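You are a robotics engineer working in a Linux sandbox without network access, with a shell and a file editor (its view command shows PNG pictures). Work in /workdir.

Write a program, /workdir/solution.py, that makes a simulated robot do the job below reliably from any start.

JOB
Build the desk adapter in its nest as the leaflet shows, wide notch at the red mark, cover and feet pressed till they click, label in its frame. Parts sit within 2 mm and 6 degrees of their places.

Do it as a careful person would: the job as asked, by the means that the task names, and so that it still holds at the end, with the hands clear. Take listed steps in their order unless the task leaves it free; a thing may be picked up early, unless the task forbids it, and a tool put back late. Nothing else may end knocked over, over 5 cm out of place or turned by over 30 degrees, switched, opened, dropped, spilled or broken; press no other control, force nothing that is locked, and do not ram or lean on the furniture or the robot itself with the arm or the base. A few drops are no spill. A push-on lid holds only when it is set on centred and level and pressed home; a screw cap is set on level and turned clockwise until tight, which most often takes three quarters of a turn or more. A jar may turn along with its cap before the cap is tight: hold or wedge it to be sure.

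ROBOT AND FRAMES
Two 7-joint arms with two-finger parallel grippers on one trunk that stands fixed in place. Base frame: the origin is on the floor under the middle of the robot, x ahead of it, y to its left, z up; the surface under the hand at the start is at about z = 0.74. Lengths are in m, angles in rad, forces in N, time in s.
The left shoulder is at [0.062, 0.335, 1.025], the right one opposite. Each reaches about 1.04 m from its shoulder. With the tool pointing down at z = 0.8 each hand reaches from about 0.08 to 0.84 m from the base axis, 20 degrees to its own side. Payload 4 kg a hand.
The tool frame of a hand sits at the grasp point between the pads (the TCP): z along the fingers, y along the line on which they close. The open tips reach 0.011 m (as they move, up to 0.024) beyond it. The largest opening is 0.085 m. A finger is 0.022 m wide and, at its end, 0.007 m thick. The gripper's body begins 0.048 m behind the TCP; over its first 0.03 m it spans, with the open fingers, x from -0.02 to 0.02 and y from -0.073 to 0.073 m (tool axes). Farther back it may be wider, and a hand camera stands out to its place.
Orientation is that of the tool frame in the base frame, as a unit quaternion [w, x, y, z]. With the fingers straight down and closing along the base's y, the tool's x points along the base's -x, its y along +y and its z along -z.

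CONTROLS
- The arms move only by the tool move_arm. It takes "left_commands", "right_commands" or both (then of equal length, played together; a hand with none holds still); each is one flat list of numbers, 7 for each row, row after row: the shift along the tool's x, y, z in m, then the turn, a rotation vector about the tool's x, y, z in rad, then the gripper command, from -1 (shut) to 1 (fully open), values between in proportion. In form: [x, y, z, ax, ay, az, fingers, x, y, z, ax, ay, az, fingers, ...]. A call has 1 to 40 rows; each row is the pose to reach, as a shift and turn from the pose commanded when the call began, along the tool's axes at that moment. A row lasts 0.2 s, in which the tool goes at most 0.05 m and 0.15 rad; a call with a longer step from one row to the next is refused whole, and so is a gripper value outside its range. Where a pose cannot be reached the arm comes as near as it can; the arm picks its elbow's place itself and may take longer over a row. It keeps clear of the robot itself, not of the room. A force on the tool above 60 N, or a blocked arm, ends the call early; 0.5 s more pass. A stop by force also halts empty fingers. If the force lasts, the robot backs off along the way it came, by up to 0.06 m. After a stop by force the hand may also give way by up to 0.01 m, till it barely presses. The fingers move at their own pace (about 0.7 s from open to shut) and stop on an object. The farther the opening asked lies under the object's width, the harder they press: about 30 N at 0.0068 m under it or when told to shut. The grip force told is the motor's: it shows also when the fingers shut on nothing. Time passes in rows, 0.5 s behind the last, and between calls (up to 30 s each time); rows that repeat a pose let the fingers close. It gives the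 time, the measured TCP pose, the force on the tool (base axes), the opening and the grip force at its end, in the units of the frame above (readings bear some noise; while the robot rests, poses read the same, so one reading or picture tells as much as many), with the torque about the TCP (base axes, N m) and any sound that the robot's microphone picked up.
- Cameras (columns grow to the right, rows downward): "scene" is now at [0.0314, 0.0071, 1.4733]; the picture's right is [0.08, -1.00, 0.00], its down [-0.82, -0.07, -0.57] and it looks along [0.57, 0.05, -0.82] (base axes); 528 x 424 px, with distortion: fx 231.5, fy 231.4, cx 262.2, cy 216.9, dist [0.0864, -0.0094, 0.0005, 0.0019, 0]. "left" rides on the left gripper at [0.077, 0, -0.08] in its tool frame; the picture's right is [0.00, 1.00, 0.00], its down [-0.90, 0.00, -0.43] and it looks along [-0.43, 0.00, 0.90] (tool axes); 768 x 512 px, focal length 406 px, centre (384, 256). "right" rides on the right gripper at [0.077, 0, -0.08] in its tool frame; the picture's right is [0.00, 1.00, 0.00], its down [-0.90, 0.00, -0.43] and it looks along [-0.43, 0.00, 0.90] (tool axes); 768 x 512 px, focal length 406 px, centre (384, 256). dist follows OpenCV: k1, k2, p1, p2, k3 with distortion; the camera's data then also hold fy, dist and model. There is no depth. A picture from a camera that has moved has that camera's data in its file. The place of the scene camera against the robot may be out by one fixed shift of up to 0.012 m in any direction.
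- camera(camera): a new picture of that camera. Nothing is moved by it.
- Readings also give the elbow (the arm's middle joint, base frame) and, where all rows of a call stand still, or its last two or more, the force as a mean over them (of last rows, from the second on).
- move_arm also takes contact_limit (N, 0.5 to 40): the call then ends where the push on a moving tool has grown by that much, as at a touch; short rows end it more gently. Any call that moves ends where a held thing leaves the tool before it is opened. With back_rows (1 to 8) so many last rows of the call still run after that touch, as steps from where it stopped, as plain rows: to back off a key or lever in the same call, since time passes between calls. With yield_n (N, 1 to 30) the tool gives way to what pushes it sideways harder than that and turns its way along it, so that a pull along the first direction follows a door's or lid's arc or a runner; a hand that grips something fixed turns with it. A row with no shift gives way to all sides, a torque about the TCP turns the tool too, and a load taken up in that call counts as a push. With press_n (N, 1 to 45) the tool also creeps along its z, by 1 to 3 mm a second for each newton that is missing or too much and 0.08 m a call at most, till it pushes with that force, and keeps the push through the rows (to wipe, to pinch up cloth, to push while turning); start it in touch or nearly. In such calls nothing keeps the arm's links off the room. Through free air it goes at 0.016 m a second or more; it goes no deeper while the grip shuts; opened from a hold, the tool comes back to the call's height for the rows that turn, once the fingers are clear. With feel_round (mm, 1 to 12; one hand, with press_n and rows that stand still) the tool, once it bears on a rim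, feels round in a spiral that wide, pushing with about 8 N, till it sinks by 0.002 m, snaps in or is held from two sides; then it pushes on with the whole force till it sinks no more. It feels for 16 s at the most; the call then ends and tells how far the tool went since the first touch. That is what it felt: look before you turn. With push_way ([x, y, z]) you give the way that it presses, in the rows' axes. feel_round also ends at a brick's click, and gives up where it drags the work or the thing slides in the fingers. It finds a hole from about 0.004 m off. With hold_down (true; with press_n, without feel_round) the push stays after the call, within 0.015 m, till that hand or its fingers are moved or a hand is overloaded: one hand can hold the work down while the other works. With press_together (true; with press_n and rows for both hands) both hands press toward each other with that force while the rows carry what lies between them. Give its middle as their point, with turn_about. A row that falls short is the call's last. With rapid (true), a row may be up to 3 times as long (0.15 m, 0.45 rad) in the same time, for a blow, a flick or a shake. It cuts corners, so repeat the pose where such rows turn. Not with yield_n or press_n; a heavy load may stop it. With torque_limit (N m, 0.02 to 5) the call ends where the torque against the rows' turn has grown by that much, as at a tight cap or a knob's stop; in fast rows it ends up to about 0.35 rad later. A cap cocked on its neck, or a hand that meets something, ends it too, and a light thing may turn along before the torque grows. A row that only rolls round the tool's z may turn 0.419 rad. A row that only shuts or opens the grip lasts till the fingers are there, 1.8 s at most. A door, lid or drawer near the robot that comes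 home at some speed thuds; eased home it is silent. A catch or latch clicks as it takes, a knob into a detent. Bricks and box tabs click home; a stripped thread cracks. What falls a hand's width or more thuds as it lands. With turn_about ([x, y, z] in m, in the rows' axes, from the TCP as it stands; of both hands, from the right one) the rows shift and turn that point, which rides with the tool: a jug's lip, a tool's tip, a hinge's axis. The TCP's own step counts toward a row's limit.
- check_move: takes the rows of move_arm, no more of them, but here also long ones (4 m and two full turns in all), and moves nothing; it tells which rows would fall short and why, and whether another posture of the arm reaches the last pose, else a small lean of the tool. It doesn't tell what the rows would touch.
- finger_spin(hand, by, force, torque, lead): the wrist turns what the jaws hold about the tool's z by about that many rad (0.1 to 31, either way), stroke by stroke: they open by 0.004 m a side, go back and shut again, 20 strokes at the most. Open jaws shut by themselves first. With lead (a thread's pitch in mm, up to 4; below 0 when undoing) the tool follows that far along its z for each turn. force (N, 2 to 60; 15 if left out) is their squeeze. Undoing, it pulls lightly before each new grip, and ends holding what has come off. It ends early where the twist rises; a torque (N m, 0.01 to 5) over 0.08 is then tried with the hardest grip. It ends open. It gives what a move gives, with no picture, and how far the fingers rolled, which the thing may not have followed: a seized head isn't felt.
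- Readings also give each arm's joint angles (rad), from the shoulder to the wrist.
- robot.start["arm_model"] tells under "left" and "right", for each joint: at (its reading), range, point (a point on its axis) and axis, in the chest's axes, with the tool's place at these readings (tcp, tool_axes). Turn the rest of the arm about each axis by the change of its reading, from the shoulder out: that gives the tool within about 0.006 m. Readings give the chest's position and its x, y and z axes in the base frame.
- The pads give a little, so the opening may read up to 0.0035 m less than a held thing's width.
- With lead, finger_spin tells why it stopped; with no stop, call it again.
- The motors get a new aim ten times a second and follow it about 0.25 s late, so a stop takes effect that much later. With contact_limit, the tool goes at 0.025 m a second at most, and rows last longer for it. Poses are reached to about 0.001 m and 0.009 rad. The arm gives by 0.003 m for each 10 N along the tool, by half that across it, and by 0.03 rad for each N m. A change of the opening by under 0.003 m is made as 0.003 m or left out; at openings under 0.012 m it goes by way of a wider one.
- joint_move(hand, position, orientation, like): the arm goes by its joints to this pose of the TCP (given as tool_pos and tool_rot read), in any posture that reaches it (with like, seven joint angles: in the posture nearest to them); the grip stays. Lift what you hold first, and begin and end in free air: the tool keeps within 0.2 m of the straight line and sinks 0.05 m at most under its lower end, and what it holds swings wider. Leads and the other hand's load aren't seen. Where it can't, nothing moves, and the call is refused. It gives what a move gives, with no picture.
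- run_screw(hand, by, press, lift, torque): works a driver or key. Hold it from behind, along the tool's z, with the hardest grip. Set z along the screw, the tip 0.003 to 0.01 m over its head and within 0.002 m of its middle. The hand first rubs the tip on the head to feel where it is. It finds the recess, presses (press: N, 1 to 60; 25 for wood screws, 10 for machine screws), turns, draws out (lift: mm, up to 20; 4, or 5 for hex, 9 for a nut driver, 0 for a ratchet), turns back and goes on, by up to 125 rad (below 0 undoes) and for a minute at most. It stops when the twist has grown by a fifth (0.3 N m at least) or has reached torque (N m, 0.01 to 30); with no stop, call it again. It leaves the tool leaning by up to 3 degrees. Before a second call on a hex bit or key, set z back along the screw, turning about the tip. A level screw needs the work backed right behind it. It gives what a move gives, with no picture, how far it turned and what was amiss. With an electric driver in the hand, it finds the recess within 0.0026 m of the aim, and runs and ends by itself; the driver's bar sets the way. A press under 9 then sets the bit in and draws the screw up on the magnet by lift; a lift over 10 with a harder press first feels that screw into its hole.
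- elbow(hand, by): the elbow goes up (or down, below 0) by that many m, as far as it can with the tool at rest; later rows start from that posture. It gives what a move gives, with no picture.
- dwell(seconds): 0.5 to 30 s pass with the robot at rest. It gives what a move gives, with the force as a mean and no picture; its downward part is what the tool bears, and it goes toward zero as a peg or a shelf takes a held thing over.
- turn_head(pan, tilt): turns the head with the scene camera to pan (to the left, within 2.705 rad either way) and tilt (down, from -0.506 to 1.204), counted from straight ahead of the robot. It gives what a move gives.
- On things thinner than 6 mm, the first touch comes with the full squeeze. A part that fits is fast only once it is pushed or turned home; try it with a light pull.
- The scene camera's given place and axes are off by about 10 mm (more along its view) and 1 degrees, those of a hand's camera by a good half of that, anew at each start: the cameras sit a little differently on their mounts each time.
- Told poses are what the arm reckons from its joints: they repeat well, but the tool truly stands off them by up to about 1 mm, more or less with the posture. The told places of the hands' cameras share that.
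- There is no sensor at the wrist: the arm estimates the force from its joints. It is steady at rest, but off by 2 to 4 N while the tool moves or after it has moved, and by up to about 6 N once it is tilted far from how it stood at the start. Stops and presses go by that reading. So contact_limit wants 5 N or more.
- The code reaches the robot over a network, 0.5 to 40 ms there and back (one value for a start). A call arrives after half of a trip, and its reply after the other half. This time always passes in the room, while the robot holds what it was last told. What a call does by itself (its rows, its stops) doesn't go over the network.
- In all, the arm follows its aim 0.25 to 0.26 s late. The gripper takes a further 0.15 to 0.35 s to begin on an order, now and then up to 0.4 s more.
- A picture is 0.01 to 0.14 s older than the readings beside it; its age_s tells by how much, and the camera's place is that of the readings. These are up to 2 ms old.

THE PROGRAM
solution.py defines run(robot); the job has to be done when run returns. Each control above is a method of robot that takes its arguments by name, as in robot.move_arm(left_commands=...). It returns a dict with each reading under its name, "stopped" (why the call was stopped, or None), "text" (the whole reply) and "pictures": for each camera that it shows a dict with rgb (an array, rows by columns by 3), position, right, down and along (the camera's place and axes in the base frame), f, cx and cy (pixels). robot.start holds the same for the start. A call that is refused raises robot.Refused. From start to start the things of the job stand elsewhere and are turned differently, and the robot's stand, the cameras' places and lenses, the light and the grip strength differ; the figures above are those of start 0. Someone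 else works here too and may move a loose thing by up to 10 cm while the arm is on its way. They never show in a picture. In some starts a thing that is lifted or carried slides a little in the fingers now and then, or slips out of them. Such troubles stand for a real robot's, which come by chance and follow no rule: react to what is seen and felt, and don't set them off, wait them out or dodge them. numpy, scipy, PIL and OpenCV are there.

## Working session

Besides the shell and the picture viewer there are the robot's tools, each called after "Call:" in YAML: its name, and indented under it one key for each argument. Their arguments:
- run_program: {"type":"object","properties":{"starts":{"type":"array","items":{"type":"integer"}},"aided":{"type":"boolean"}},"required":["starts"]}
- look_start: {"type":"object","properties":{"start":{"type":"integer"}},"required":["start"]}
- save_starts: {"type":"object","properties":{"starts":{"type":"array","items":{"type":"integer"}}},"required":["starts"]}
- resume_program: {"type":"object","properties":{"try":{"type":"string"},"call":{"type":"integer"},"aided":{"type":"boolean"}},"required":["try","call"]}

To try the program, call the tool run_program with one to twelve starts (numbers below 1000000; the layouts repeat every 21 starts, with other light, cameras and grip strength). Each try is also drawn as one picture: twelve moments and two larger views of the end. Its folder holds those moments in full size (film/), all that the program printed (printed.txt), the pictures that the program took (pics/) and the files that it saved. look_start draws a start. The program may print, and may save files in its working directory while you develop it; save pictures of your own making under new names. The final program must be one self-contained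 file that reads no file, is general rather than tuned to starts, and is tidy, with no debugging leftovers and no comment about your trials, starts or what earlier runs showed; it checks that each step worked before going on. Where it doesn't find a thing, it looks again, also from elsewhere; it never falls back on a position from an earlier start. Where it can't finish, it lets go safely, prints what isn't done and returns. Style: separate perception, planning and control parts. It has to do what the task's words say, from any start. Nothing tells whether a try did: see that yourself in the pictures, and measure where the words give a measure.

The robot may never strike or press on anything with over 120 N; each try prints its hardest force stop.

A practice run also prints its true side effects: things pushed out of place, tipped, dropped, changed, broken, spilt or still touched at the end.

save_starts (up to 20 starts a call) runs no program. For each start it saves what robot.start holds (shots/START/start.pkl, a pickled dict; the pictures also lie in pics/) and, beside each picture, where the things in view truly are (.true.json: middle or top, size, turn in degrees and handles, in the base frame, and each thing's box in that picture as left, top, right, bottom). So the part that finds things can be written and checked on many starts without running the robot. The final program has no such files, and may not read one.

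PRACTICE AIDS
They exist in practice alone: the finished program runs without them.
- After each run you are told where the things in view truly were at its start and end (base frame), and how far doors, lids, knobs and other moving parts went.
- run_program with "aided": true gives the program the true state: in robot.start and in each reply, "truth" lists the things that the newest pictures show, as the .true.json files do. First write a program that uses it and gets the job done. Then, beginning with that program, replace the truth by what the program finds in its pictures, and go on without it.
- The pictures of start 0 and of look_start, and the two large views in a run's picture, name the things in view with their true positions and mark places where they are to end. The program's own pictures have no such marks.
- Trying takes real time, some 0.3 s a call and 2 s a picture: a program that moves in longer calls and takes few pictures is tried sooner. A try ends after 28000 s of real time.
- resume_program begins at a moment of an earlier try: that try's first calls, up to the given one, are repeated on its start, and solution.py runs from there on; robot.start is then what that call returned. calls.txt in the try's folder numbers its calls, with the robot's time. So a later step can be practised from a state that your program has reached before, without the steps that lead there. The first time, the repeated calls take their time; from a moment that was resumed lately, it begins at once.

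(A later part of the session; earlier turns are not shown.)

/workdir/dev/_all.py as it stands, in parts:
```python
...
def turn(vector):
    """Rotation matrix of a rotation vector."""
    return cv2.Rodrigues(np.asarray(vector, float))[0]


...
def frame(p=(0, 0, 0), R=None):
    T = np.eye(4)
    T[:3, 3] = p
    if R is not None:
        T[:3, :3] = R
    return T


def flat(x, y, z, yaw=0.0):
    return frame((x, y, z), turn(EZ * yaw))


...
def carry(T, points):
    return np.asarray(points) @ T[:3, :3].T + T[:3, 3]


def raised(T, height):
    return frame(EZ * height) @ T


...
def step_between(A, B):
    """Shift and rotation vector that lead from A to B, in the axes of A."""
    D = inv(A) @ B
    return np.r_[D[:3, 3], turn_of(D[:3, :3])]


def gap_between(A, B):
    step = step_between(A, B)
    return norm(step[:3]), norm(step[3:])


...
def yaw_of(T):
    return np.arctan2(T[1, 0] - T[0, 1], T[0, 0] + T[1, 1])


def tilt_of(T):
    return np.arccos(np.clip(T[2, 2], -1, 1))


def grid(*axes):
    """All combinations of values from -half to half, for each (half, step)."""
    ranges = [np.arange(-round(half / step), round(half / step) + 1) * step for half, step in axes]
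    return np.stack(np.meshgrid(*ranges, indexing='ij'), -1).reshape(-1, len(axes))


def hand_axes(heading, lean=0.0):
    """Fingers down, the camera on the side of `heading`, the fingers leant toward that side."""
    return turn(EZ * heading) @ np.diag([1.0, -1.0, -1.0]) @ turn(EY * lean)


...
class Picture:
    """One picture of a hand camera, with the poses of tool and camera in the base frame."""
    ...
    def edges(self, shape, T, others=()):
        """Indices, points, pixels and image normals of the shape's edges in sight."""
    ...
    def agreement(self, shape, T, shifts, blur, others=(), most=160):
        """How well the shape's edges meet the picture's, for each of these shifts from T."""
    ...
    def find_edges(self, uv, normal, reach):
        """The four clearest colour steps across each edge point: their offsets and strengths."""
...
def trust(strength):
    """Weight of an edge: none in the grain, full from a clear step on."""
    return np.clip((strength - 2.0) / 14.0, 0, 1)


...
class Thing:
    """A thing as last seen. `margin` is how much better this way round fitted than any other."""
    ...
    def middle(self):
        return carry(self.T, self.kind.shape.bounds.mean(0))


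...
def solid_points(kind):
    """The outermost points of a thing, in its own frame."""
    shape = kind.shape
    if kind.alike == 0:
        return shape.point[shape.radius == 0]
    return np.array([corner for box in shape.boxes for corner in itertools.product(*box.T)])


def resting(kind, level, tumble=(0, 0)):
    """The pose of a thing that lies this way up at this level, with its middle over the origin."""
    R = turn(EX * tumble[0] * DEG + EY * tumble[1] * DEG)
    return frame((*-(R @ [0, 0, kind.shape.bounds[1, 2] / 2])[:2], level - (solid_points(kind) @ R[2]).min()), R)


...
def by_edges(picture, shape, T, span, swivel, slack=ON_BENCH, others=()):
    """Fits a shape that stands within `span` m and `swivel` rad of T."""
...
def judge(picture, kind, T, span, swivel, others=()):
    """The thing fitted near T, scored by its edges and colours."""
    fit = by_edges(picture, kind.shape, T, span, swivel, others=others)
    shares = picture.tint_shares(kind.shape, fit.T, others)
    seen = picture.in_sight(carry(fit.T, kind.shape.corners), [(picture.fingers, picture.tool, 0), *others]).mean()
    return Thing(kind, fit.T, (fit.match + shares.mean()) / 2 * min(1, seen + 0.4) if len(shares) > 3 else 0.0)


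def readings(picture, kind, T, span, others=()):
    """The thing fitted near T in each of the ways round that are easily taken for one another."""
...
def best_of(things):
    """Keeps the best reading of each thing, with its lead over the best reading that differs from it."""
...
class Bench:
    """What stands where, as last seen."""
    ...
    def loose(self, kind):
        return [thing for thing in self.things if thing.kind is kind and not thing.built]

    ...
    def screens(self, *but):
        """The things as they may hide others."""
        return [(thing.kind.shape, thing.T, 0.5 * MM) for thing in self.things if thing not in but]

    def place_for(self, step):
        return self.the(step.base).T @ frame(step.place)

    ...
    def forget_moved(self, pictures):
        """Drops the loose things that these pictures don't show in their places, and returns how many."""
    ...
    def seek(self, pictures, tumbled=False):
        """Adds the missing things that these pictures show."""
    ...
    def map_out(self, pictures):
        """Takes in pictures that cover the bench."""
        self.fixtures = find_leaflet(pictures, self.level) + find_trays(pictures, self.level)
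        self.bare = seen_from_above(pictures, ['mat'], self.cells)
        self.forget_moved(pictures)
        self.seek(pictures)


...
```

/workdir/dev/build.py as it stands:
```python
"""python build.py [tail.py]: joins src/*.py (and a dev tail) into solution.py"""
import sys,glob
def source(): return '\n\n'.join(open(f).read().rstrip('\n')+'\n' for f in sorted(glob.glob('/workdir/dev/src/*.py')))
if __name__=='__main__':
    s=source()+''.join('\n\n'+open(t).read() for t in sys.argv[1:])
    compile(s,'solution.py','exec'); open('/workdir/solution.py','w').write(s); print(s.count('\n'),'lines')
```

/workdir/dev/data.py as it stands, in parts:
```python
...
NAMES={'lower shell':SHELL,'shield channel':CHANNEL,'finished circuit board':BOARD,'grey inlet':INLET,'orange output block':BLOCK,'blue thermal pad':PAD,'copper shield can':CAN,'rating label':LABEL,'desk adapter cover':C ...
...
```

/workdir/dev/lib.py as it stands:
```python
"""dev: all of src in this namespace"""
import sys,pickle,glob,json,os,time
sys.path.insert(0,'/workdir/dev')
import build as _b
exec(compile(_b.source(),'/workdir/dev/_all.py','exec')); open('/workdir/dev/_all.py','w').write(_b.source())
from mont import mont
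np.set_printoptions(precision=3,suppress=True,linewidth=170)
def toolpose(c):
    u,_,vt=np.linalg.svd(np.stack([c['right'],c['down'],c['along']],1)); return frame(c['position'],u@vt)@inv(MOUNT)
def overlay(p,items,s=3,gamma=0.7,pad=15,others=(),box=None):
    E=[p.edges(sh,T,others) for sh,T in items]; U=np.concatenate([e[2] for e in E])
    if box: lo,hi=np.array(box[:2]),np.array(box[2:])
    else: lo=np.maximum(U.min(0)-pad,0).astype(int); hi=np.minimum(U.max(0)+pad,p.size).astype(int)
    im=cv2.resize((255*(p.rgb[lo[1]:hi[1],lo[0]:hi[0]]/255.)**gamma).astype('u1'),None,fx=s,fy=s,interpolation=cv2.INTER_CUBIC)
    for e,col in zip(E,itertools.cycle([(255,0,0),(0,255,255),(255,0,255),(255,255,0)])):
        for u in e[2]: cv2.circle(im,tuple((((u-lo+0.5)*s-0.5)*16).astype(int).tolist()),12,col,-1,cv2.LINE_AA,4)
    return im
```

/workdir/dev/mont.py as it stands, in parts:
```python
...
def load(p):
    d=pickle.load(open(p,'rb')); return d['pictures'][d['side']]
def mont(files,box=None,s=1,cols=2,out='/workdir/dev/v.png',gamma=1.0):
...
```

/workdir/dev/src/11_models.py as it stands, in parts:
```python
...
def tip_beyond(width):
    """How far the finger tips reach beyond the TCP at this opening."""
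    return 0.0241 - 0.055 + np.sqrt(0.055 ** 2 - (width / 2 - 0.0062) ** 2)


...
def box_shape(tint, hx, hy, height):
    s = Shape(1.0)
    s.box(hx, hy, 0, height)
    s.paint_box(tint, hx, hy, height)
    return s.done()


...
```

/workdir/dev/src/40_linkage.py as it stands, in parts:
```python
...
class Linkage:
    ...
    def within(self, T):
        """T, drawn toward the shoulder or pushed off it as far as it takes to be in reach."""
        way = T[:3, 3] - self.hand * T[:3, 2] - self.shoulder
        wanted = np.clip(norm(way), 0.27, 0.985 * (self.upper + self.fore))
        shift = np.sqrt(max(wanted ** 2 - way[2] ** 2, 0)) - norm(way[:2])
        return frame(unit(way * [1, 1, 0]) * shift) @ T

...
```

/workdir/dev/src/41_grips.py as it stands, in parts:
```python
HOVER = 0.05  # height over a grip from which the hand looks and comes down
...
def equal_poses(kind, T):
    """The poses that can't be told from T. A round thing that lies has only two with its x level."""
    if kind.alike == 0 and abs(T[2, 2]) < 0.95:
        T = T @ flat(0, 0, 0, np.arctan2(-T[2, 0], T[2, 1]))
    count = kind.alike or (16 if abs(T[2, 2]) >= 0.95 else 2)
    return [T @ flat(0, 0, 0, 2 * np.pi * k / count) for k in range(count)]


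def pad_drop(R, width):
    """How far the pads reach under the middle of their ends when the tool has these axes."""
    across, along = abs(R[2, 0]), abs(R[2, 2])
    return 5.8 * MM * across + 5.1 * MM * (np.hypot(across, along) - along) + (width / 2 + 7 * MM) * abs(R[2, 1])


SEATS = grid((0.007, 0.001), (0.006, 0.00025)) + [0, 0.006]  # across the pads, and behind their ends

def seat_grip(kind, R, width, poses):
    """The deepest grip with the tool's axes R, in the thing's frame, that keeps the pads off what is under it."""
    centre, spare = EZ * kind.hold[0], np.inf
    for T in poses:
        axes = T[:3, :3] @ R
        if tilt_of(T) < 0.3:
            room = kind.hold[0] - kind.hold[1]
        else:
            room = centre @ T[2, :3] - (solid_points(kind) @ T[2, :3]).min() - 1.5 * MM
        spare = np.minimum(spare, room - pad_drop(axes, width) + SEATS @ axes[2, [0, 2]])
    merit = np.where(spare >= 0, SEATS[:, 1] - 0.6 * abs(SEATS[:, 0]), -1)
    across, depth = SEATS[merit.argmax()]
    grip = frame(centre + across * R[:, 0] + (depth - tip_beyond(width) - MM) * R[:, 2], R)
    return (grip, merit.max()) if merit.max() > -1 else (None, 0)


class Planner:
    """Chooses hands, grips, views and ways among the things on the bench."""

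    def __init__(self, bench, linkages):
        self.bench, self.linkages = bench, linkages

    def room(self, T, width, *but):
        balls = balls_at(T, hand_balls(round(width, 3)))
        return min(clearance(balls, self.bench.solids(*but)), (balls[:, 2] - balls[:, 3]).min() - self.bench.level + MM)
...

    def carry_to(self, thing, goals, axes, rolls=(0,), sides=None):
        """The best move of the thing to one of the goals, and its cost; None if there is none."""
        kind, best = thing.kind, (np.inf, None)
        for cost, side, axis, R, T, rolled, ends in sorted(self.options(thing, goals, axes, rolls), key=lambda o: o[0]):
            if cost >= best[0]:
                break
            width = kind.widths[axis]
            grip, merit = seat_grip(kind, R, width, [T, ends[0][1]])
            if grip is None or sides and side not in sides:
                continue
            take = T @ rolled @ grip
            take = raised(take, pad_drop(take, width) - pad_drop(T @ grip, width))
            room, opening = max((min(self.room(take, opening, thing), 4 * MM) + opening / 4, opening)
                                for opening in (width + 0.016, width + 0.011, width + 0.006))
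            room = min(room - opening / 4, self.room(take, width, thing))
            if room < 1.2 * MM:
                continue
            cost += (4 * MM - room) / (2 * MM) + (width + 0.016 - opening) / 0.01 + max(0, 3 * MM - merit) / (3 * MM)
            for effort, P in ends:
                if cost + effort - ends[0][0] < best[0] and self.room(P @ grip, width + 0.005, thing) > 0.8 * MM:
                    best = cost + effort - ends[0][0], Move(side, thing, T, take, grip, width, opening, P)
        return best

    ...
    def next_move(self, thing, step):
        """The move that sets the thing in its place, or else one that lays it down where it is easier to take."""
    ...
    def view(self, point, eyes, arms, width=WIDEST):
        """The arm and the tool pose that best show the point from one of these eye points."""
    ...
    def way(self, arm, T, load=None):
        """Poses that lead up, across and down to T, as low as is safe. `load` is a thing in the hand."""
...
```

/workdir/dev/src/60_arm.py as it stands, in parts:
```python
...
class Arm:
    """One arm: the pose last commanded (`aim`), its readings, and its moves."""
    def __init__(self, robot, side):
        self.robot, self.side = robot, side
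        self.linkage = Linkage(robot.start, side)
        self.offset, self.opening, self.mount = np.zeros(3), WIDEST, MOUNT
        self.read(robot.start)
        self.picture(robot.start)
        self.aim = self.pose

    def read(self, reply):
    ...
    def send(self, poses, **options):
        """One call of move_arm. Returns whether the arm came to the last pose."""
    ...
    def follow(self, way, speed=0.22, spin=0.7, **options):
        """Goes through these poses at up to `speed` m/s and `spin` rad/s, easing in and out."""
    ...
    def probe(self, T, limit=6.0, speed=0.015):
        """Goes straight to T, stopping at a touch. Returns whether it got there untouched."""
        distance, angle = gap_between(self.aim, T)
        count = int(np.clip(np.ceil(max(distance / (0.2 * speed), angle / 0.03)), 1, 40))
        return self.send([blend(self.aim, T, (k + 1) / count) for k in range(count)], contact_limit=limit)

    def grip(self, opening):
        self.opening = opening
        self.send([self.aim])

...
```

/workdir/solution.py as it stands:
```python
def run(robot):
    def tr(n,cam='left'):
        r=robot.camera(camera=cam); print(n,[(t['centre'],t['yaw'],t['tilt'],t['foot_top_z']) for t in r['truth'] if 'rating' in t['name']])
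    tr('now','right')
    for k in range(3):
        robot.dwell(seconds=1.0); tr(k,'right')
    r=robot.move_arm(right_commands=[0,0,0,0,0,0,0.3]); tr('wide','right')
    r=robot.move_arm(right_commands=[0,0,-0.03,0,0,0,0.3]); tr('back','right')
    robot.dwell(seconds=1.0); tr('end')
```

```bash
cd /workdir/dev; python - <<'E'
s=open('src/41_grips.py').read()
a=s.index('def seat_grip'); b=s.index('class Planner')
s=s[:a]+'''def seat_grip(kind, R, width, start, goal):
    """The deepest grip with the tool's axes R that keeps the pads off what is under the thing at both ends.

    Returns it in the thing's frame, with how well it holds, and how far over the goal it has to let go.
    """
    centre, spare = EZ * kind.hold[0], []
    for T in (start, goal):
        axes = T[:3, :3] @ R
        if tilt_of(T) < 0.3:
            room = kind.hold[0] - kind.hold[1]
        else:
            room = centre @ T[2, :3] - (solid_points(kind) @ T[2, :3]).min() - 1.5 * MM
        spare.append(room - pad_drop(axes, width) + SEATS @ axes[2, [0, 2]])
    drop = np.maximum(0, -spare[1])
    fits = (spare[0] >= 0) & (drop <= (5 * MM if tilt_of(goal) > 0.3 else 0))
    merit = np.where(fits, SEATS[:, 1] - 0.6 * abs(SEATS[:, 0]) - 0.8 * drop, -np.inf)
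    across, depth = SEATS[merit.argmax()]
    return frame(centre + across * R[:, 0] + (depth - tip_beyond(width) - MM) * R[:, 2], R), merit.max(), drop[merit.argmax()]


'''+s[b:]
s=s.replace("""            grip, merit = seat_grip(kind, R, width, [T, ends[0][1]])
            if grip is None or sides and side not in sides:
                continue
""","""            grip, merit, drop = seat_grip(kind, R, width, T, ends[0][1])
            if merit == -np.inf:
                continue
""").replace("rolls=(0,), sides=None)","rolls=(0,))")
s=s.replace("""            for effort, P in ends:
                if""","""            for effort, P in ((effort, raised(P, drop)) for effort, P in ends):
                if""")
open('src/41_grips.py','w').write(s)
s=open('src/60_arm.py').read()
s=s.replace("""        self.picture(robot.start)
        self.aim = self.pose
""","""        self.first_picture = self.picture(robot.start)
        self.aim = self.pose

    def calibrate(self, pictures):
        \"\"\"Finds the camera's true place on the hand from the fingers in these pictures, and corrects them.\"\"\"
        steps = [step_between(MOUNT, mount) for mount in map(camera_mount, pictures) if mount is not None]
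        if steps:
            step = np.median(steps, 0)
            self.mount = MOUNT @ frame(step[:3], turn(step[3:]))
        for picture in pictures:
            picture.pose = picture.tool @ self.mount
        return bool(steps)
""")
open('src/60_arm.py','w').write(s)
E
python t_plan.py 4 10 11 17 20
cat > src/23_close.py <<'E'
FREELY = (2 * MM, 2 * MM, 2 * MM, 0.05, 0.05, 0.05)


def levelled(T):
    return flat(*T[:3, 3], yaw_of(T))


def sight_nest(bench, picture):
    """Fits the nest anew and carries along all that is built, so that the arm's own errors drop out."""
    nest = bench.the(NEST)
    fit = by_edges(picture, NEST.shape, levelled(nest.T), 3 * MM, 0, (MM, MM, MM, 0.002, 0.002, 0.005), bench.screens(nest))
    if fit.match < 0.5:
        return False
    change = fit.T @ inv(nest.T)
    for thing in bench.things:
        if thing.built or thing is nest:
            thing.T = change @ thing.T
    return True


def sight_held(picture, thing, others):
    """Fits a thing between the fingers, where it can only have slid or swivelled along the pads."""
    kind, axes = thing.kind, picture.tool[:3, :3]
    pivot = frame(carry(thing.T, EZ * kind.hold[0]), axes)
    slack = (2 * MM, 0.2 * MM, 0.5 * MM, 0.004, 0.03, 0.004)
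    fit = Fit(kind.shape, thing.T, [picture], slack, (6, 3, 2), others, pivot)
    if fit.match < 0.7:
        shifts = grid((0.015, 0.001), (0, 1), (0.012, 0.003)) @ axes.T
        guesses = [pivot @ frame(R=turn(EY * angle)) @ inv(pivot) @ thing.T for angle in grid((0.6, 0.06))[:, 0]]
        scores = np.array([picture.agreement(kind.shape, T, shifts, 3.0, others) for T in guesses])
        k, j = np.unravel_index(scores.argmax(), scores.shape)
        other = Fit(kind.shape, frame(shifts[j]) @ guesses[k], [picture], np.multiply(slack, (1, 1, 4, 1, 2, 1)),
                    (8, 5, 3, 2), others, pivot)
        fit = other if other.match > fit.match + 0.05 else fit
    return fit


def examine(bench, thing, picture):
    """From near by: the thing's exact place, which way up it is, and which way round."""
    kind, others = thing.kind, bench.screens(thing)
    options = readings(picture, kind, thing.T, 5 * MM, others)
    if kind.tumbles and (kind.alike == 0 or max(option.score for option in options) < 0.75):
        for tumble in ((0, 0), *kind.tumbles):
            T = flat(*thing.middle[:2], 0, yaw_of(thing.T)) @ resting(kind, bench.level, tumble)
            options += readings(picture, kind, T, 7 * MM, others)
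    return best_of(options)[0]


def notch_evidence(picture, T):
    """How much better the cover's notches fit this way round than the other way."""
    shares = []
    for pose in (T, T @ flat(0, 0, 0, np.pi)):
        index, _, uv, normal = picture.edges(COVER.shape, pose)
        ends = COVER.shape.tag[index] == END
        offsets, strength = picture.find_edges(uv[ends], normal[ends], 3)
        shares.append((trust(strength) * np.exp(-0.5 * (offsets / 1.2) ** 2)).max(1).mean() if ends.sum() > 10 else 0.0)
    return shares[0] - shares[1]
E
cat > src/61_hands.py <<'E'
SQUEEZE = 7 * MM  # how far under a thing's width the jaws are told to close


class Hands:
    """Both arms at work: one moves while the other waits aside."""

    def __init__(self, robot, bench):
        self.arms = {side: Arm(robot, side) for side in ('left', 'right')}
        self.bench, self.planner = bench, Planner(bench, {side: arm.linkage for side, arm in self.arms.items()})
        self.load, self.held, self.last = None, None, self.arms['left']

    def follow_load(self, arm):
        if self.load:
            self.load.T = arm.pose @ self.held

    def travel(self, arm, T):
        self.follow_load(arm)
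        there = arm.follow(self.planner.way(arm, T, self.load))
        self.follow_load(arm)
        return there

    def park(self, arm):
        shoulder = arm.linkage.shoulder
        T = frame(shoulder + [0.32, 0.12 * np.sign(shoulder[1]), -0.03], hand_axes(0))
        if gap_between(arm.aim, T)[0] > 0.02:
            self.travel(arm, T)

    def go(self, arm, T):
        for other in self.arms.values():
            if other is not arm:
                self.park(other)
        self.last = arm
        return self.travel(arm, T)

    def picture(self, arm):
        picture = arm.picture()
        self.follow_load(arm)
        return picture

    def look(self, point, eyes):
        """A picture of the point from one of these eye points, by the hand that is nearer; None if none gets there."""
        arms = sorted(self.arms.values(), key=lambda arm: norm(arm.linkage.shoulder - point) - 0.08 * (arm is self.last))
        arm, T = self.planner.view(point, eyes, arms)
        if arm is None:
            return None
        arm.opening = WIDEST
        self.go(arm, T)
        return self.picture(arm)

    def let_go(self, arm, width, rise=HOVER):
        arm.grip(min(WIDEST, width + 5 * MM))
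        self.follow_load(arm)
        self.load = None
        arm.follow([arm.linkage.within(raised(arm.aim, rise))], speed=0.08)

    def still_holds(self, arm, move):
        return abs(arm.width - move.width + 1.5 * MM) < 3.5 * MM

    def pick_up(self, move):
        """Comes down over the thing with a last look, grips it and lifts it. Returns whether it has it."""
        arm, thing = self.arms[move.side], move.thing
        arm.opening = move.opening
        self.go(arm, arm.linkage.within(raised(move.take, HOVER)))
        picture = self.picture(arm)
        seen = judge(picture, thing.kind, move.start, 5 * MM, 0.1 if thing.kind.alike else 0, self.bench.screens(thing))
        if self.bench.forget_moved([picture]) or seen.score < LEAST_SCORE or gap_between(seen.T, move.start)[0] > 6 * MM:
            return False
        thing.T = seen.T
        take = seen.T @ inv(move.start) @ move.take
        arm.follow([raised(take, max(0.01, top_of(thing) + 0.03 - take[2, 3]))], speed=0.08)
        if not arm.probe(take, 7, 0.025):
            arm.follow([raised(arm.aim, HOVER)], speed=0.08)
            return False
        arm.grip(move.width - SQUEEZE)
        if not self.still_holds(arm, move):
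            self.let_go(arm, move.opening)
            return False
        self.load, self.held = thing, frame(step_between(arm.pose, take)[:3] * [1, 0, 1]) @ inv(move.grip)
        arm.follow([arm.linkage.within(raised(arm.aim, 0.015))], speed=0.05)
        return True

    def sight_load(self, arm, move):
        """A picture with the held thing fitted in it; None if the thing is no longer there."""
        picture = self.picture(arm)
        fit = sight_held(picture, self.load, self.bench.screens(self.load))
        if not self.still_holds(arm, move) or fit.match < 0.35:
            return None
        self.load.T, self.held = fit.T, inv(arm.pose) @ fit.T
        return picture

    def bring_over(self, arm, move, goal, height):
        """Carries the held thing to this height over its goal. Returns whether it is still held."""
        for _ in range(4):
            if self.go(arm, raised(goal @ inv(self.held), height)) or not self.still_holds(arm, move):
                break
        return self.still_holds(arm, move)

    def lay_down(self, move):
        """Sets the held thing down on the bench."""
        arm = self.arms[move.side]
        if self.bring_over(arm, move, move.goal, 0.02) and self.sight_load(arm, move):
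            T = move.goal @ inv(self.held)
            arm.follow([raised(T, 8 * MM)], speed=0.05)
            arm.probe(raised(T, -1.5 * MM), 5)
        self.let_go(arm, move.width)

    def tool_for(self, move, step):
        """The tool pose that puts the held thing in its place."""
        places = equal_poses(step.kind, self.bench.place_for(step))
        place = min(places, key=lambda P: gap_between(P, move.goal)[1])
        return place @ inv(self.held)

    def line_up(self, arm, move, step):
        """Steers the held thing to just over its place by sight. Returns the tool's aim for the place itself."""
        bias, height = np.eye(4), step.entry + 2.5 * MM
        for tries in range(6):
            picture = self.sight_load(arm, move)
            if picture is None:
                return None
            sight_nest(self.bench, picture)
            T = self.tool_for(move, step)
            if tries:
                miss = step_between(self.load.T, raised(T, height) @ self.held)
                if (norm(miss[:2]) + norm(miss[3:]) * step.kind.shape.bounds[1, 1] / 2) < 0.3 * MM or tries == 5:
                    return raised(arm.aim, (T @ self.held)[2, 3] - self.load.T[2, 3])
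                bias = inv(arm.pose) @ arm.aim
                arm.follow([raised(T, height + 6 * MM) @ bias], speed=0.05)
            arm.follow([raised(T, height) @ bias], speed=0.03)

    def set_in(self, move, step):
        """Lowers the held thing into its place and lets go. Returns whether it got so far."""
        arm = self.arms[move.side]
        aim = self.bring_over(arm, move, move.goal, step.entry + 0.015) and self.line_up(arm, move, step)
        if aim is None or aim is False:
            self.let_go(arm, move.width)
            return False
        arm.probe(raised(aim, -2 * MM), 6, 0.01)
        self.follow_load(arm)
        short = self.load.T[2, 3] - self.bench.place_for(step)[2, 3]
        if short > 2 * MM:
            arm.feel_in(3, 12)
        self.let_go(arm, move.width)
        return True


def top_of(thing):
    return carry(thing.T, thing.kind.shape.corners)[:, 2].max()
E
cat >> src/60_arm.py <<'E'

    def feel_in(self, wide, force):
        """Feels round, `wide` mm at most, for the way down, and pushes on with this force."""
        self.send([self.aim] * 2, press_n=force, feel_round=wide, push_way=(-self.aim[2, :3]).tolist())
E
cat > src/80_job.py <<'E'
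# ============================================================================================= Job

SURVEYS = (((0.72, 0.30), (0.48, 0.28), (0.60, 0.06), (0.72, -0.18), (0.48, -0.14)),
           ((0.80, 0.42), (0.60, 0.40), (0.40, 0.10), (0.78, 0.10), (0.60, -0.32), (0.40, -0.28)))


class GaveUp(Exception):
    pass


class Job:
    def __init__(self, robot):
        self.bench = Bench()
        self.hands = Hands(robot, self.bench)
        self.surveys = 0

    def survey(self):
        """Looks the whole bench over, from other places than the last time."""
        pictures = {arm: [] if self.surveys else [arm.first_picture] for arm in self.hands.arms.values()}
        for x, y in SURVEYS[self.surveys % 2]:
            arm = self.hands.arms['left' if y > 0.05 else 'right']
            arm.opening = WIDEST
            self.hands.go(arm, arm.linkage.within(frame((x - 0.036, y, self.bench.level + 0.27), hand_axes(0, 25 * DEG))))
            pictures[arm].append(self.hands.picture(arm))
        if not self.surveys:
            for arm, own in pictures.items():
                arm.calibrate(own)
        pictures = sum(pictures.values(), [])
        self.bench.map_out(pictures)
        if self.surveys:
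            self.bench.seek(pictures, tumbled=True)
        self.surveys += 1

    def eyes_round(self, point, distance, slant, headings):
        return [point + distance * (turn(EZ * heading) @ turn(EY * slant) @ EZ) for heading in headings]

    def look_close(self, thing):
        """Makes sure of a thing from near by. Returns whether it is there."""
        kind, point = thing.kind, thing.middle
        if kind is COVER:
            ends = [carry(thing.T, (0, k * 0.055, 0)) for k in (1, -1)]
            pictures = [self.hands.look(end, self.eyes_round(end, 0.17, 40 * DEG, [yaw_of(thing.T) + k * np.pi / 2]))
                        for k, end in zip((1, -1), ends)]
        else:
            pictures = [self.hands.look(point, self.eyes_round(point, 0.17, (40 if kind is FOOT else 15) * DEG, np.arange(12) * 30 * DEG))]
        pictures = [p for p in pictures if p]
        seen = examine(self.bench, thing, pictures[0])
        thing.T, thing.score, thing.margin = seen.T, seen.score, seen.margin
        if kind is COVER:
            evidence = sum(notch_evidence(p, judge(p, kind, thing.T, 3 * MM, 0).T) for p in pictures)
            thing.T, thing.margin = thing.T @ flat(0, 0, 0, np.pi * (evidence < 0)), abs(evidence)
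        if seen.score < LEAST_SCORE:
            self.bench.things.remove(thing)
        return seen.score >= LEAST_SCORE

    def locate(self, kind):
        for _ in range(5):
            if not self.bench.loose(kind):
                self.survey()
            for thing in sorted(self.bench.loose(kind), key=lambda thing: -thing.score):
                if self.look_close(thing):
                    return thing
        raise GaveUp(f'the {kind.name} was not found')

    def check(self, thing, step):
        """Whether the thing sits in its place."""
        arm = self.hands.last
        arm.grip(WIDEST)
        picture = self.hands.picture(arm)
        sight_nest(self.bench, picture)
        place = min(equal_poses(step.kind, self.bench.place_for(step)), key=lambda P: gap_between(P, thing.T)[1])
        fit = Fit(step.kind.shape, place, [picture], FREELY, (8, 5, 3, 2), self.bench.screens(thing))
        self.miss = step_between(place, fit.T), fit.match
        thing.T, thing.built = fit.T, True
        return True

    def do(self, step):
        for _ in range(8):
            thing = self.locate(step.kind)
            move = self.hands.planner.next_move(thing, step)
            if move is None:
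                raise GaveUp(f'the {step.kind.name} is out of reach')
            if not self.hands.pick_up(move):
                continue
            if not move.final:
                self.hands.lay_down(move)
            elif self.hands.set_in(move, step) and self.check(thing, step):
                return
        raise GaveUp(f'the {step.kind.name} would not go in')

    def run(self):
        self.survey()
        for step in STEPS:
            self.do(step)


def run(robot):
    Job(robot).run()
E
cat > tail.py <<'E'
# ---- dev tail: logging, snapshots
import pickle,copyreg,functools,time,os,traceback,glob
np.set_printoptions(precision=2,suppress=True,linewidth=200)
_K={k.name:k for k in globals().copy().values() if isinstance(k,Kind)}
class _Rec:
    def __init__(s,r,n=0): s._r,s.n,s.start,s.Refused,s.last,s.truth,s.np=r,n,r.start,r.Refused,r.start,r.start.get('truth'),0
    def __getattr__(s,k):
        f=getattr(s._r,k)
        def g(**kw):
            s.n+=1; r=f(**kw); s.last=r
            if r.get('truth'): s.truth=r['truth']
            ex=[l for l in r['text'].split('\n') if l.strip() and not l.startswith(('left_','right_','clock','chest','head '))and k!='camera']
            ex=[l for l in ex if not l.startswith(_QUIET)]
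            if ex or r['stopped']: print('      #%d %s %s'%(s.n,{a:b for a,b in kw.items() if 'commands' not in a and a not in('push_way','like','orientation','position')},' | '.join(ex)[:330] or r['stopped']))
            return r
        return g
_QUIET=('zzz',)
def _log(*a): print('%4d %5.0f'%(REC.n,REC.last['clock']),*a)
def _st(s): return np.r_[s[:3]*1e3,s[3:]/DEG]
def _wrap(o,name,after=None,before=None):
    f=o[name] if isinstance(o,dict) else getattr(o,name)
    def g(*a,**k):
        if before: before(*a,**k)
        r=f(*a,**k)
        if after: after(r,*a,**k)
        return r
    o.__setitem__(name,g) if isinstance(o,dict) else setattr(o,name,g)
def _th(t): return '%s %s y%.0f t%.0f s%.2f m%.2f'%(t.kind.name.split()[-1],t.T[:3,3]*1e3,yaw_of(t.T)/DEG,tilt_of(t.T)/DEG,t.score,t.margin)
def _pic(r,arm,reply=None):
    r.n=REC.n
    with open('p%04d.pk'%REC.n if reply is None else 'p0000%s.pk'%arm.side,'wb') as f:
        pickle.dump(dict(jpg=cv2.imencode('.png',r.rgb)[1],f=r.f,c=r.centre+0.5,tool=r.tool,mount=arm.mount,width=arm.width,side=arm.side,things=[(t.kind.name,t.T,t.built) for t in JOB[0].bench.things] if JOB else []),f)
JOB=[]
def _save(job,i):
    b=job.bench
    pickle.dump(dict(n=REC.n,i=i,level=b.level,bare=b.bare,fix=[(s.bounds,T) for s,T in b.fixtures],things=[(t.kind.name,t.T,t.score,t.margin,t.built) for t in b.things],surveys=job.surveys,last=job.hands.last.side,
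        arms={k:dict(mount=a.mount,aim=a.aim,offset=a.offset,opening=a.opening) for k,a in job.hands.arms.items()},start={k:v for k,v in START.items() if k in('arm_model','chest position')}),open('snap%02d.pk'%i,'wb'))
def _load(robot,f):
    global REC,START
    d=pickle.load(open(f,'rb')); REC=_Rec(robot,d['n']); START=dict(robot.start); START.update(d['start'])
    START['pictures']={k:robot.camera(camera=k)['pictures'][k] for k in('left','right')}; REC.n+=2; REC.start=START
    job=Job(REC); b=job.bench; b.level,b.bare,job.surveys=d['level'],d['bare'],d['surveys']; job.hands.last=job.hands.arms[d['last']]
    b.fixtures=[(box_shape('pink',*(bd[1]*1e3)),T) for bd,T in d['fix']]; b.things=[Thing(_K[n],*r) for n,*r in d['things']]
    for k,a in job.hands.arms.items(): a.__dict__.update(d['arms'][k])
    JOB[:]=[job]; return job,d['i']
def _begin(robot):
    global REC,START
    REC=_Rec(robot); START=robot.start; job=Job(REC); JOB[:]=[job]; return job
def _truth(*names): return [(t['name'].split()[-1],t['centre'],t['yaw'],t['tilt']) for t in REC.truth or [] if any(n in t['name'] for n in names)]
exec(open('/workdir/dev/hooks.py').read())
E
cat > hooks.py <<'E'
_wrap(Arm,'picture',_pic)
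_wrap(Arm,'calibrate',lambda r,a,p:_log('mount',a.side,r,_st(step_between(MOUNT,a.mount))))
_wrap(Job,'survey',lambda r,j:_log('survey','; '.join(_th(t) for t in j.bench.things if not t.built)))
_wrap(Job,'look_close',lambda r,j,t:_log('close',r,_th(t)))
_wrap(Job,'do',before=lambda j,s:(_save(j,STEPS.index(s)),_log('=== STEP',STEPS.index(s),s.kind.name)))
_wrap(Planner,'next_move',lambda m,p,t,s:_log('plan',m and (m.side,'final' if m.final else 'relay','lean %.0f/%.0f roll %.0f head %.0f open %.0f'%(np.arcsin(m.take[2,0])/DEG,np.arcsin((m.goal@m.grip)[2,0])/DEG,np.arcsin(m.take[2,1])/DEG,np.arctan2((m.goal@m.grip)[1,0],(m.goal@m.grip)[0,0])/DEG,(m.opening-m.width)*1e3))))
_wrap(Hands,'pick_up',lambda r,h,m:_log('pick',r,'w %.1f'%(h.arms[m.side].width*1e3),_th(m.thing)))
_wrap(globals(),'sight_held',lambda r,p,t,o:_log(' held m%.2f'%r.match,_st(step_between(frame(t.middle,p.tool[:3,:3]),r.T@inv(t.T)@frame(t.middle,p.tool[:3,:3]))),'w %.1f'%(JOB[0].hands.last.width*1e3)))
def _sn(b,p,f=sight_nest):
    T=b.the(NEST).T; r=f(b,p); _log(' nest',r,_st(step_between(T,b.the(NEST).T)),b.the(NEST).T[:3,3]*1e3); return r
sight_nest=_sn
_wrap(Hands,'tool_for',lambda r,h,m,s:_log(' miss',_st(step_between(r@h.held,h.load.T)),'track',(h.last.pose-h.last.aim)[:3,3]*1e3))
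def _pr(r,a,*k,**kw):
    h=JOB[0].hands; _log(' probe',r,'F',a.force,'end',(a.pose-k[0])[:3,3]*1e3)
_wrap(Arm,'probe',_pr)
_wrap(Job,'check',lambda r,j,t,s:_log('check',r,_st(j.miss[0]),'m%.2f'%j.miss[1]))
E
cat > m1.py <<'E'
def run(robot):
    job=_begin(robot); job.survey()
    for s in STEPS[:3]: job.do(s)
E
python build.py tail.py m1.py
```

```text
4 t10 shel R0 | chan L0 | boar L0 | bloc L-8 | inle R8 | pad L0 | can R0 | cove L0 | foot L8 | foot R50/-40r-4o11> L20/-28> L22/-20 | foot L0 | foot L0
10 t9 shel R0 | chan R0 | boar R0 | bloc L0 | inle R0 | pad L0 | can R0 | cove R0 | foot R8 | foot L60/-30> L20/-28> R22/-20 | foot L0 | foot L0
11 t9 shel L0 | chan L0 | boar L0 | bloc R0 | inle L8 | pad L0 | can L8 | cove L0 | foot L0 | foot L8 | foot L50/-40> L20/-28> L22/-20 | foot L0
17 t13 shel R8 | chan R8 | boar L0 | bloc R0 | inle R-8> L8 | pad L0 | can R15 | cove L0 | foot L8 | foot R15 | foot R60/-30> L20/-28> L22/-20 | foot L0
20 t9 shel L0 | chan R0 | boar R0 | bloc R0 | inle R0 | pad L0 | can R0 | cove L0 | foot L8 | foot L50/-40> L20/-28> L22/-20 | foot L0
1727 lines
```

Call:
run_program:
  starts: [0]
  aided: true

```text
start 0: the program crashed; ended at 25 s after 14 calls; force stops 0; side effects: none; picture: runs/013_start0/film.png
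truly, at the start (base frame, m): lower shell middle [0.424, -0.122, 0.749], turned 119.0 degrees; shield channel middle [0.697, -0.167, 0.752], turned -123.0 degrees; finished circuit board middle [0.403, -0.001, 0.75], turned 62.0 degrees; grey inlet middle [0.737, 0.03, 0.752], turned 7.0 degrees; orange output block middle [0.737, -0.069, 0.752], turned 153.0 degrees; blue thermal pad middle [0.706, 0.192, 0.759], turned -88.0 degrees; copper shield can middle [0.538, -0.197, 0.752], turned 22.0 degrees; rating label middle [0.529, 0.361, 0.816], turned -88.0 degrees; desk adapter cover middle [0.416, 0.137, 0.75], turned 26.0 degrees; rubber foot middle [0.584, 0.256, 0.746], turned -26.0 degrees; rubber foot middle [0.602, -0.015, 0.746], turned 26.0 degrees; rubber foot middle [0.503, 0.225, 0.746], turned -3.0 degrees; rubber foot middle [0.721, 0.37, 0.746], turned -37.0 degrees; label feeder middle [0.584, 0.362, 0.777], turned -88.0 degrees; brown capacitor middle [0.596, 0.521, 0.764], turned -90.0 degrees; mains inlet middle [0.532, 0.508, 0.758], turned -90.0 degrees
truly, at the end (base frame, m): lower shell middle [0.424, -0.122, 0.749], turned 119.0 degrees; shield channel middle [0.697, -0.167, 0.752], turned -123.0 degrees; finished circuit board middle [0.403, -0.001, 0.75], turned 62.0 degrees; grey inlet middle [0.737, 0.03, 0.752], turned 7.0 degrees; orange output block middle [0.737, -0.069, 0.752], turned 153.0 degrees; blue thermal pad middle [0.706, 0.192, 0.759], turned -88.0 degrees; copper shield can middle [0.538, -0.197, 0.752], turned 22.0 degrees; rating label middle [0.529, 0.361, 0.816], turned -88.0 degrees; desk adapter cover middle [0.416, 0.137, 0.75], turned 26.0 degrees; rubber foot middle [0.584, 0.256, 0.746], turned -26.0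 degrees; rubber foot middle [0.602, -0.015, 0.746], turned 26.0 degrees; rubber foot middle [0.503, 0.225, 0.746], turned -3.0 degrees; rubber foot middle [0.721, 0.37, 0.746], turned -37.0 degrees; mains inlet middle [0.532, 0.508, 0.758], turned -90.0 degrees; green capacitor middle [0.532, 0.553, 0.76], turned -90.0 degrees; label feeder middle [0.584, 0.362, 0.777], turned -88.0 degrees
      #1 {} right joints allow a turn about the tool's z of: [3.665, -2.443]
      #2 {} right joints allow a turn about the tool's z of: [3.491, -2.793]
      #3 {} left joints allow a turn about the tool's z of: [4.189, -3.316]
      #4 {} left joints allow a turn about the tool's z of: [3.84, -3.665]
      #6 {} left joints allow a turn about the tool's z of: [3.316, -2.793]
      #8 {} left joints allow a turn about the tool's z of: [4.363, -3.316]
      #10 {} left joints allow a turn about the tool's z of: [2.793, -3.491]
      #11 {} right joints allow a turn about the tool's z of: [3.491, -4.014]
      #13 {} right joints allow a turn about the tool's z of: [2.094, -4.014]
Traceback (most recent call last):
  File "solution.py", line 1726, in run
    job=_begin(robot); job.survey()
                       ~~~~~~~~~~^^
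  File "solution.py", line 1696, in g
    r=f(*a,**k)
  File "solution.py", line 1599, in survey
    arm.calibrate(own)
    ~~~~~~~~~~~~~^^^^^
  File "solution.py", line 1697, in g
    if after: after(r,*a,**k)
              ~~~~~^^^^^^^^^^
  File "<string>", line 2, in <lambda>
  File "solution.py", line 1690, in _log
    def _log(*a): print('%4d %5.0f'%(REC.n,REC.last['clock']),*a)
                                           ~~~~~~~~^^^^^^^^^
KeyError: 'clock'
```

```bash
cd /workdir/dev; python - <<'E'
s=open('tail.py').read()
s=s.replace("s.n+=1; r=f(**kw); s.last=r","s.n+=1; r=f(**kw); s.last=r if 'clock' in r else s.last")
s=s.replace("_QUIET=('zzz',)","_QUIET=('left joints allow','right joints allow')")
open('tail.py','w').write(s)
E
python build.py tail.py m1.py; wc -l src/*
```

```text
1727 lines
  111 src/00_geometry.py
  114 src/10_shape.py
  203 src/11_models.py
   77 src/12_kinds.py
   39 src/13_room.py
  191 src/20_vision.py
  140 src/21_find.py
  116 src/22_bench.py
   57 src/23_close.py
   71 src/40_linkage.py
  180 src/41_grips.py
  100 src/60_arm.py
  147 src/61_hands.py
   98 src/80_job.py
 1644 total
```

Call:
run_program:
  starts: [0]

```text
start 0: the program ran to its end; ended at 197 s after 103 calls; force stops 0; side effects: none; picture: runs/014_start0/film.png
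truly, at the start (base frame, m): lower shell middle [0.424, -0.122, 0.749], turned 119.0 degrees; shield channel middle [0.697, -0.167, 0.752], turned -123.0 degrees; finished circuit board middle [0.403, -0.001, 0.75], turned 62.0 degrees; grey inlet middle [0.737, 0.03, 0.752], turned 7.0 degrees; orange output block middle [0.737, -0.069, 0.752], turned 153.0 degrees; blue thermal pad middle [0.706, 0.192, 0.759], turned -88.0 degrees; copper shield can middle [0.538, -0.197, 0.752], turned 22.0 degrees; rating label middle [0.529, 0.361, 0.816], turned -88.0 degrees; desk adapter cover middle [0.416, 0.137, 0.75], turned 26.0 degrees; rubber foot middle [0.584, 0.256, 0.746], turned -26.0 degrees; rubber foot middle [0.602, -0.015, 0.746], turned 26.0 degrees; rubber foot middle [0.503, 0.225, 0.746], turned -3.0 degrees; rubber foot middle [0.721, 0.37, 0.746], turned -37.0 degrees; label feeder middle [0.584, 0.362, 0.777], turned -88.0 degrees; brown capacitor middle [0.596, 0.521, 0.764], turned -90.0 degrees; mains inlet middle [0.532, 0.508, 0.758], turned -90.0 degrees
truly, at the end (base frame, m): lower shell middle [0.61, 0.085, 0.761], turned -90.0 degrees; shield channel middle [0.611, 0.086, 0.767], turned 91.0 degrees; finished circuit board middle [0.611, 0.086, 0.769], turned -89.0 degrees; grey inlet middle [0.737, 0.03, 0.752], turned 7.0 degrees; orange output block middle [0.737, -0.069, 0.752], turned 153.0 degrees; blue thermal pad middle [0.706, 0.192, 0.759], turned -88.0 degrees; copper shield can middle [0.538, -0.197, 0.752], turned 22.0 degrees; rating label middle [0.529, 0.361, 0.816], turned -88.0 degrees; desk adapter cover middle [0.416, 0.137, 0.75], turned 26.0 degrees; rubber foot middle [0.602, -0.015, 0.746], turned 26.0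 degrees; rubber foot middle [0.503, 0.225, 0.746], turned -3.0 degrees; small parts holder middle [0.705, 0.237, 0.749], turned -88.0 degrees; label feeder middle [0.584, 0.362, 0.777], turned -88.0 degrees; leaflet middle [0.884, 0.203, 0.873], turned -86.0 degrees; mains inlet middle [0.532, 0.508, 0.758], turned -90.0 degrees; yellow transformer middle [0.662, 0.515, 0.762], turned -90.0 degrees
 row's line, as far along as the tool got
  70   121  probe False F [-0.3 -1.3  1.9] end [1.21 0.   4.77]
      #71 {'press_n': 12, 'feel_round': 3} the right tool went since the first touch: [-0.0011, -0.0003, -0.0037] | stopped in row 2 (right hand): it sank and bears again, or is held from two sides; the commanded pose is now the measured one
  75   142  nest True [-0.16 -0.25 -0.25  0.05  0.08 -0.  ] [610.53  84.85 740.41]
  75   142 check True [-0.4  -0.25 -0.42 -0.52 -0.04  0.62] m0.89
  75   142 === STEP 2 circuit board
  77   144 close True board [404.18  -1.3  739.7 ] y62 t1 s0.83 m0.24
  77   144 plan ('left', 'final', 'lean -1/-0 roll -0 head -90 open 16')
  82   154  probe True F [ 0.9 -0.9  6.1] end [ 1.28 -0.92  1.96]
  84   157 pick True w 30.4 board [403.05  -1.55 739.3 ] y62 t1 s0.83 m0.24
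  86   162  held m0.61 [ 0.97  0.21  0.01  0.3  -2.16  0.68] w 30.4
  86   162  nest True [-0.89 -1.3  -1.02 -0.18 -0.03  0.22] [609.23  85.74 739.39]
  86   162  miss [ 1.8   2.26 36.86  0.79  1.98 -0.75] track [ 0.99 -0.22  0.34]
  88   164  held m0.59 [ 0.64 -0.15 -0.62  0.59  0.78 -0.02] w 30.4
  88   164  nest True [ 0.23  0.57  0.43  0.01 -0.12  0.  ] [609.8   85.51 739.81]
  88   164  miss [ 0.57  0.7  24.15  0.58 -0.55 -0.18] track [ 1.   -0.04  0.94]
  91   166  held m0.59 [ 0.07 -0.02 -0.08  0.07  0.13 -0.03] w 30.4
  91   166  nest True [ 0.14 -0.12 -0.14 -0.03  0.   -0.01] [609.68  85.37 739.68]
  91   166  miss [ 0.72  0.62 23.56  0.2  -0.23  0.22] track [ 1.43 -0.73  1.27]
  94   168  held m0.60 [-0.01  0.01 -0.01 -0.    0.02  0.05] w 30.4
  94   168  nest True [ 0.02 -0.13 -0.2   0.03  0.02 -0.01] [609.54  85.35 739.48]
  94   168  miss [-0.2  -0.08 22.84  0.16 -0.28  0.2 ] track [ 1.09 -0.43  0.89]
  97   171  held m0.59 [-0.01  0.    0.02  0.02  0.05  0.02] w 30.4
  97   171  nest True [-0.33 -0.12 -0.03 -0.04  0.01  0.01] [609.42  85.68 739.45]
  97   171  miss [-0.03 -0.07 22.92  0.12  0.18 -0.32] track [ 0.91 -0.21  0.8 ]
      #98 {'contact_limit': 6} stopped in row 12 (left hand): the force on the tool changed by as much as was asked; the commanded pose now lies on the row's line, as far along as the tool got
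  98   174  probe False F [ 0.9 -3.5  0.3] end [ 1.01 -0.31  8.02]
      #99 {'press_n': 12, 'feel_round': 3} the left tool went since the first touch: [-0.0003, -0.0008, -0.0013]
 103   196  nest True [ 0.14  0.23  0.17  0.02 -0.08  0.  ] [609.65  85.54 739.62]
 103   196 check True [-0.02  0.57  0.99  0.83 -0.09  1.24] m0.70
```

```bash
cd /workdir/runs/014_start0; head -52 printed.txt | cut -c1-330; ls
```

```text
  14    26 mount left True [-1.86 -6.82 10.97  0.77 -0.22  0.23]
  14    26 mount right True [-0.1  -2.01  5.56 -0.03  0.27 -0.57]
  14    26 survey nest [610.54  85.6  740.56] y-90 t0 s0.88 m0.15; feeder [590.14 362.59 737.55] y-88 t1 s0.80 m0.04; shell [ 424.72 -122.22  737.94] y119 t1 s0.81 m0.03; cover [416.47 136.76 739.54] y26 t0 s0.69 m0.00; board [404.07   0.09 740.48] y62 t2 s0.83 m0.20; channel [ 697.73 -166.9   740.5 ] y57 t0 s0.74 m1.00; pad [70
  14    26 === STEP 0 lower shell
  16    47 close True shell [ 425.29 -122.1   739.5 ] y119 t0 s0.80 m0.04
  16    47 plan ('left', 'final', 'lean 0/0 roll 0 head 0 open 16')
  21    59  probe True F [-0.1 -2.   1.3] end [-0.85 -0.1   0.45]
  23    63 pick True w 58.0 shell [ 423.78 -121.56  738.98] y119 t0 s0.80 m0.04
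  25    68  held m0.62 [-0.17 -0.06 -0.18  0.09  0.03 -0.04] w 58.0
  25    68  nest True [ 0.16 -0.62 -0.85 -0.07 -0.22 -0.04] [609.92  85.44 739.71]
  25    68  miss [ 0.2   0.15 25.79  0.15  0.6   0.14] track [-0.34 -0.51 -0.25]
  27    70  held m0.63 [ 0.04  0.01 -0.03  0.01  0.01 -0.01] w 58.0
  27    70  nest True [ 0.09 -0.01  0.2  -0.11 -0.05  0.08] [609.91  85.35 739.91]
  27    70  miss [ 0.18 -0.33 11.62  0.35  0.15  0.01] track [-0.44 -0.28 -0.71]
  30    72  held m0.64 [-0.   -0.    0.   -0.01 -0.02 -0.  ] w 58.0
  30    72  nest True [-0.26 -0.17 -0.28 -0.01 -0.02 -0.02] [609.74  85.61 739.63]
  30    72  miss [ 0.6   0.46 12.82 -0.19  0.12  0.  ] track [-0.04 -0.64 -0.67]
  33    74  held m0.62 [ 0.    0.   -0.    0.01  0.02  0.  ] w 58.0
  33    74  nest True [ 0.16  0.26  0.31 -0.    0.01 -0.01] [610.    85.45 739.94]
  33    74  miss [-0.63 -0.77 12.52 -0.1  -0.2  -0.03] track [-0.49 -0.08 -0.35]
  36    77  held m0.64 [-0.    0.    0.    0.01 -0.01  0.  ] w 58.0
  36    77  nest True [-0.14 -0.11 -0.23 -0.02 -0.02  0.02] [609.89  85.58 739.7 ]
  36    77  miss [ 1.07  0.23 12.65 -0.1  -0.19 -0.04] track [-0.3  -0.9  -0.43]
  39    79  held m0.60 [-0.01 -0.    0.01 -0.02  0.02  0.  ] w 58.0
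  39    79  nest True [-0.02 -0.   -0.08  0.03  0.02 -0.02] [609.88  85.6  739.62]
  39    79  miss [-0.18  0.31 12.56  0.31  0.34 -0.03] track [-0.12 -0.85 -0.44]
  40    82  probe True F [-0.6  0.   3.8] end [-0.42 -0.65  1.12]
  44    86  nest True [ 0.11  0.17  0.13  0.12  0.07 -0.  ] [610.05  85.49 739.76]
  44    86 check True [-0.07  0.1  -0.64  0.07 -0.03 -0.11] m0.77
  44    86 === STEP 1 shield channel
  47    92 close True channel [ 697.17 -167.8   739.63] y57 t0 s0.80 m1.00
  47    92 plan ('right', 'final', 'lean -0/0 roll 0 head 0 open 16')
  51   100  probe True F [ 1.  -0.3  1.7] end [-0.18 -0.73 -0.98]
  53   103 pick True w 50.7 channel [ 697.98 -167.01  739.63] y57 t1 s0.80 m1.00
  55   107  held m0.73 [-0.38 -0.07 -0.47  0.29 -0.23 -0.09] w 50.7
  55   107  nest True [ 0.95  0.66  0.57  0.03  0.02 -0.1 ] [610.72  84.54 740.33]
  55   107  miss [-1.   -1.4  28.42 -0.09  0.34  0.31] track [-0.49 -0.13 -0.98]
  57   109  held m0.78 [ 0.05 -0.04 -0.08  0.38  0.16 -0.04] w 50.7
  57   109  nest True [-0.12 -0.38  0.06 -0.03  0.01 -0.06] [610.33  84.65 740.38]
  57   109  miss [ 0.52  0.59 16.   -0.01  0.7  -0.04] track [ 0.23 -0.73 -1.03]
  60   111  held m0.78 [-0.    0.01 -0.03  0.17  0.02  0.05] w 50.7
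  60   111  nest True [ 0.12  0.31 -0.03  0.02 -0.    0.03] [610.64  84.54 740.35]
  60   111  miss [-0.12 -0.5  16.7   0.04 -0.22 -0.13] track [-0.04 -0.51 -1.38]
  63   114  held m0.79 [-0.   -0.   -0.01  0.06  0.02 -0.01] w 50.7
  63   114  nest True [-0.19 -0.03  0.11 -0.01  0.01 -0.01] [610.61  84.73 740.47]
  63   114  miss [-0.01  0.62 17.4   0.07 -0.15 -0.12] track [ 0.49 -0.2  -0.89]
  66   116  held m0.78 [ 0.01 -0.02  0.01  0.   -0.01 -0.02] w 50.7
  66   116  nest True [ 0.1   0.1   0.19 -0.01  0.    0.01] [610.71  84.63 740.65]
  66   116  miss [ 0.28 -0.57 16.87  0.01  0.32  0.39] track [-0.03 -0.79 -0.82]
  69   118  held m0.79 [-0.03  0.    0.02  0.1  -0.01  0.03] w 50.7
  69   118  nest True [-0.06  0.06  0.    0.02 -0.01 -0.  ] [610.77  84.69 740.66]
  69   118  miss [-0.36  0.65 17.48  0.05 -0.05 -0.12] track [ 0.61 -0.3  -0.31]
calls.txt
film
film.png
p0000left.pk
p0000right.pk
p0005.pk
p0007.pk
p0009.pk
p0012.pk
p0014.pk
p0016.pk
p0019.pk
p0025.pk
p0027.pk
p0030.pk
p0033.pk
p0036.pk
p0039.pk
p0044.pk
p0047.pk
p0049.pk
p0055.pk
p0057.pk
p0060.pk
p0063.pk
p0066.pk
p0069.pk
p0075.pk
p0077.pk
p0080.pk
p0086.pk
p0088.pk
p0091.pk
p0094.pk
p0097.pk
p0103.pk
pics
printed.txt
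snap00.pk
snap01.pk
snap02.pk
solution.py
```

```bash
cd /workdir/dev; cat >> data.py <<'E'
KINDS={k.name:k for k in list(NAMES.values())+[NEST]}
def rundir(r): return glob.glob('/workdir/runs/%03d_*'%int(r))[0]
def pk(r,n):
    d=pickle.load(open(rundir(r)+'/p%04d.pk'%int(n),'rb'))
    p=Picture(dict(rgb=cv2.imdecode(d['jpg'],1),f=d['f'],cx=d['c'][0],cy=d['c'][1]),d['tool'],d['mount'],d['width']); p.side=d['side']; p.width=d['width']
    b=Bench(); b.things=[Thing(KINDS[k],T,built=bu) for k,T,bu in d['things']]
    return p,b
E
cat > show.py <<'E'
"""show.py run n n n ... [-b x0,y0,x1,y1] [-s scale] [-c cols]: plain pictures"""
from data import *
a=sys.argv[1:]; o={}
while len(a)>2 and a[-2].startswith('-'): o[a[-2]]=a[-1]; a=a[:-2]
mont([pk(a[0],n)[0].rgb for n in a[1:]],box=eval(o['-b']) if '-b' in o else None,s=float(o.get('-s',0.66)),cols=int(o.get('-c',3)),gamma=float(o.get('-g',0.8)))
E
python show.py 14 7 19 39 44 69 75 80 97 103
```

```text
(no output)
```

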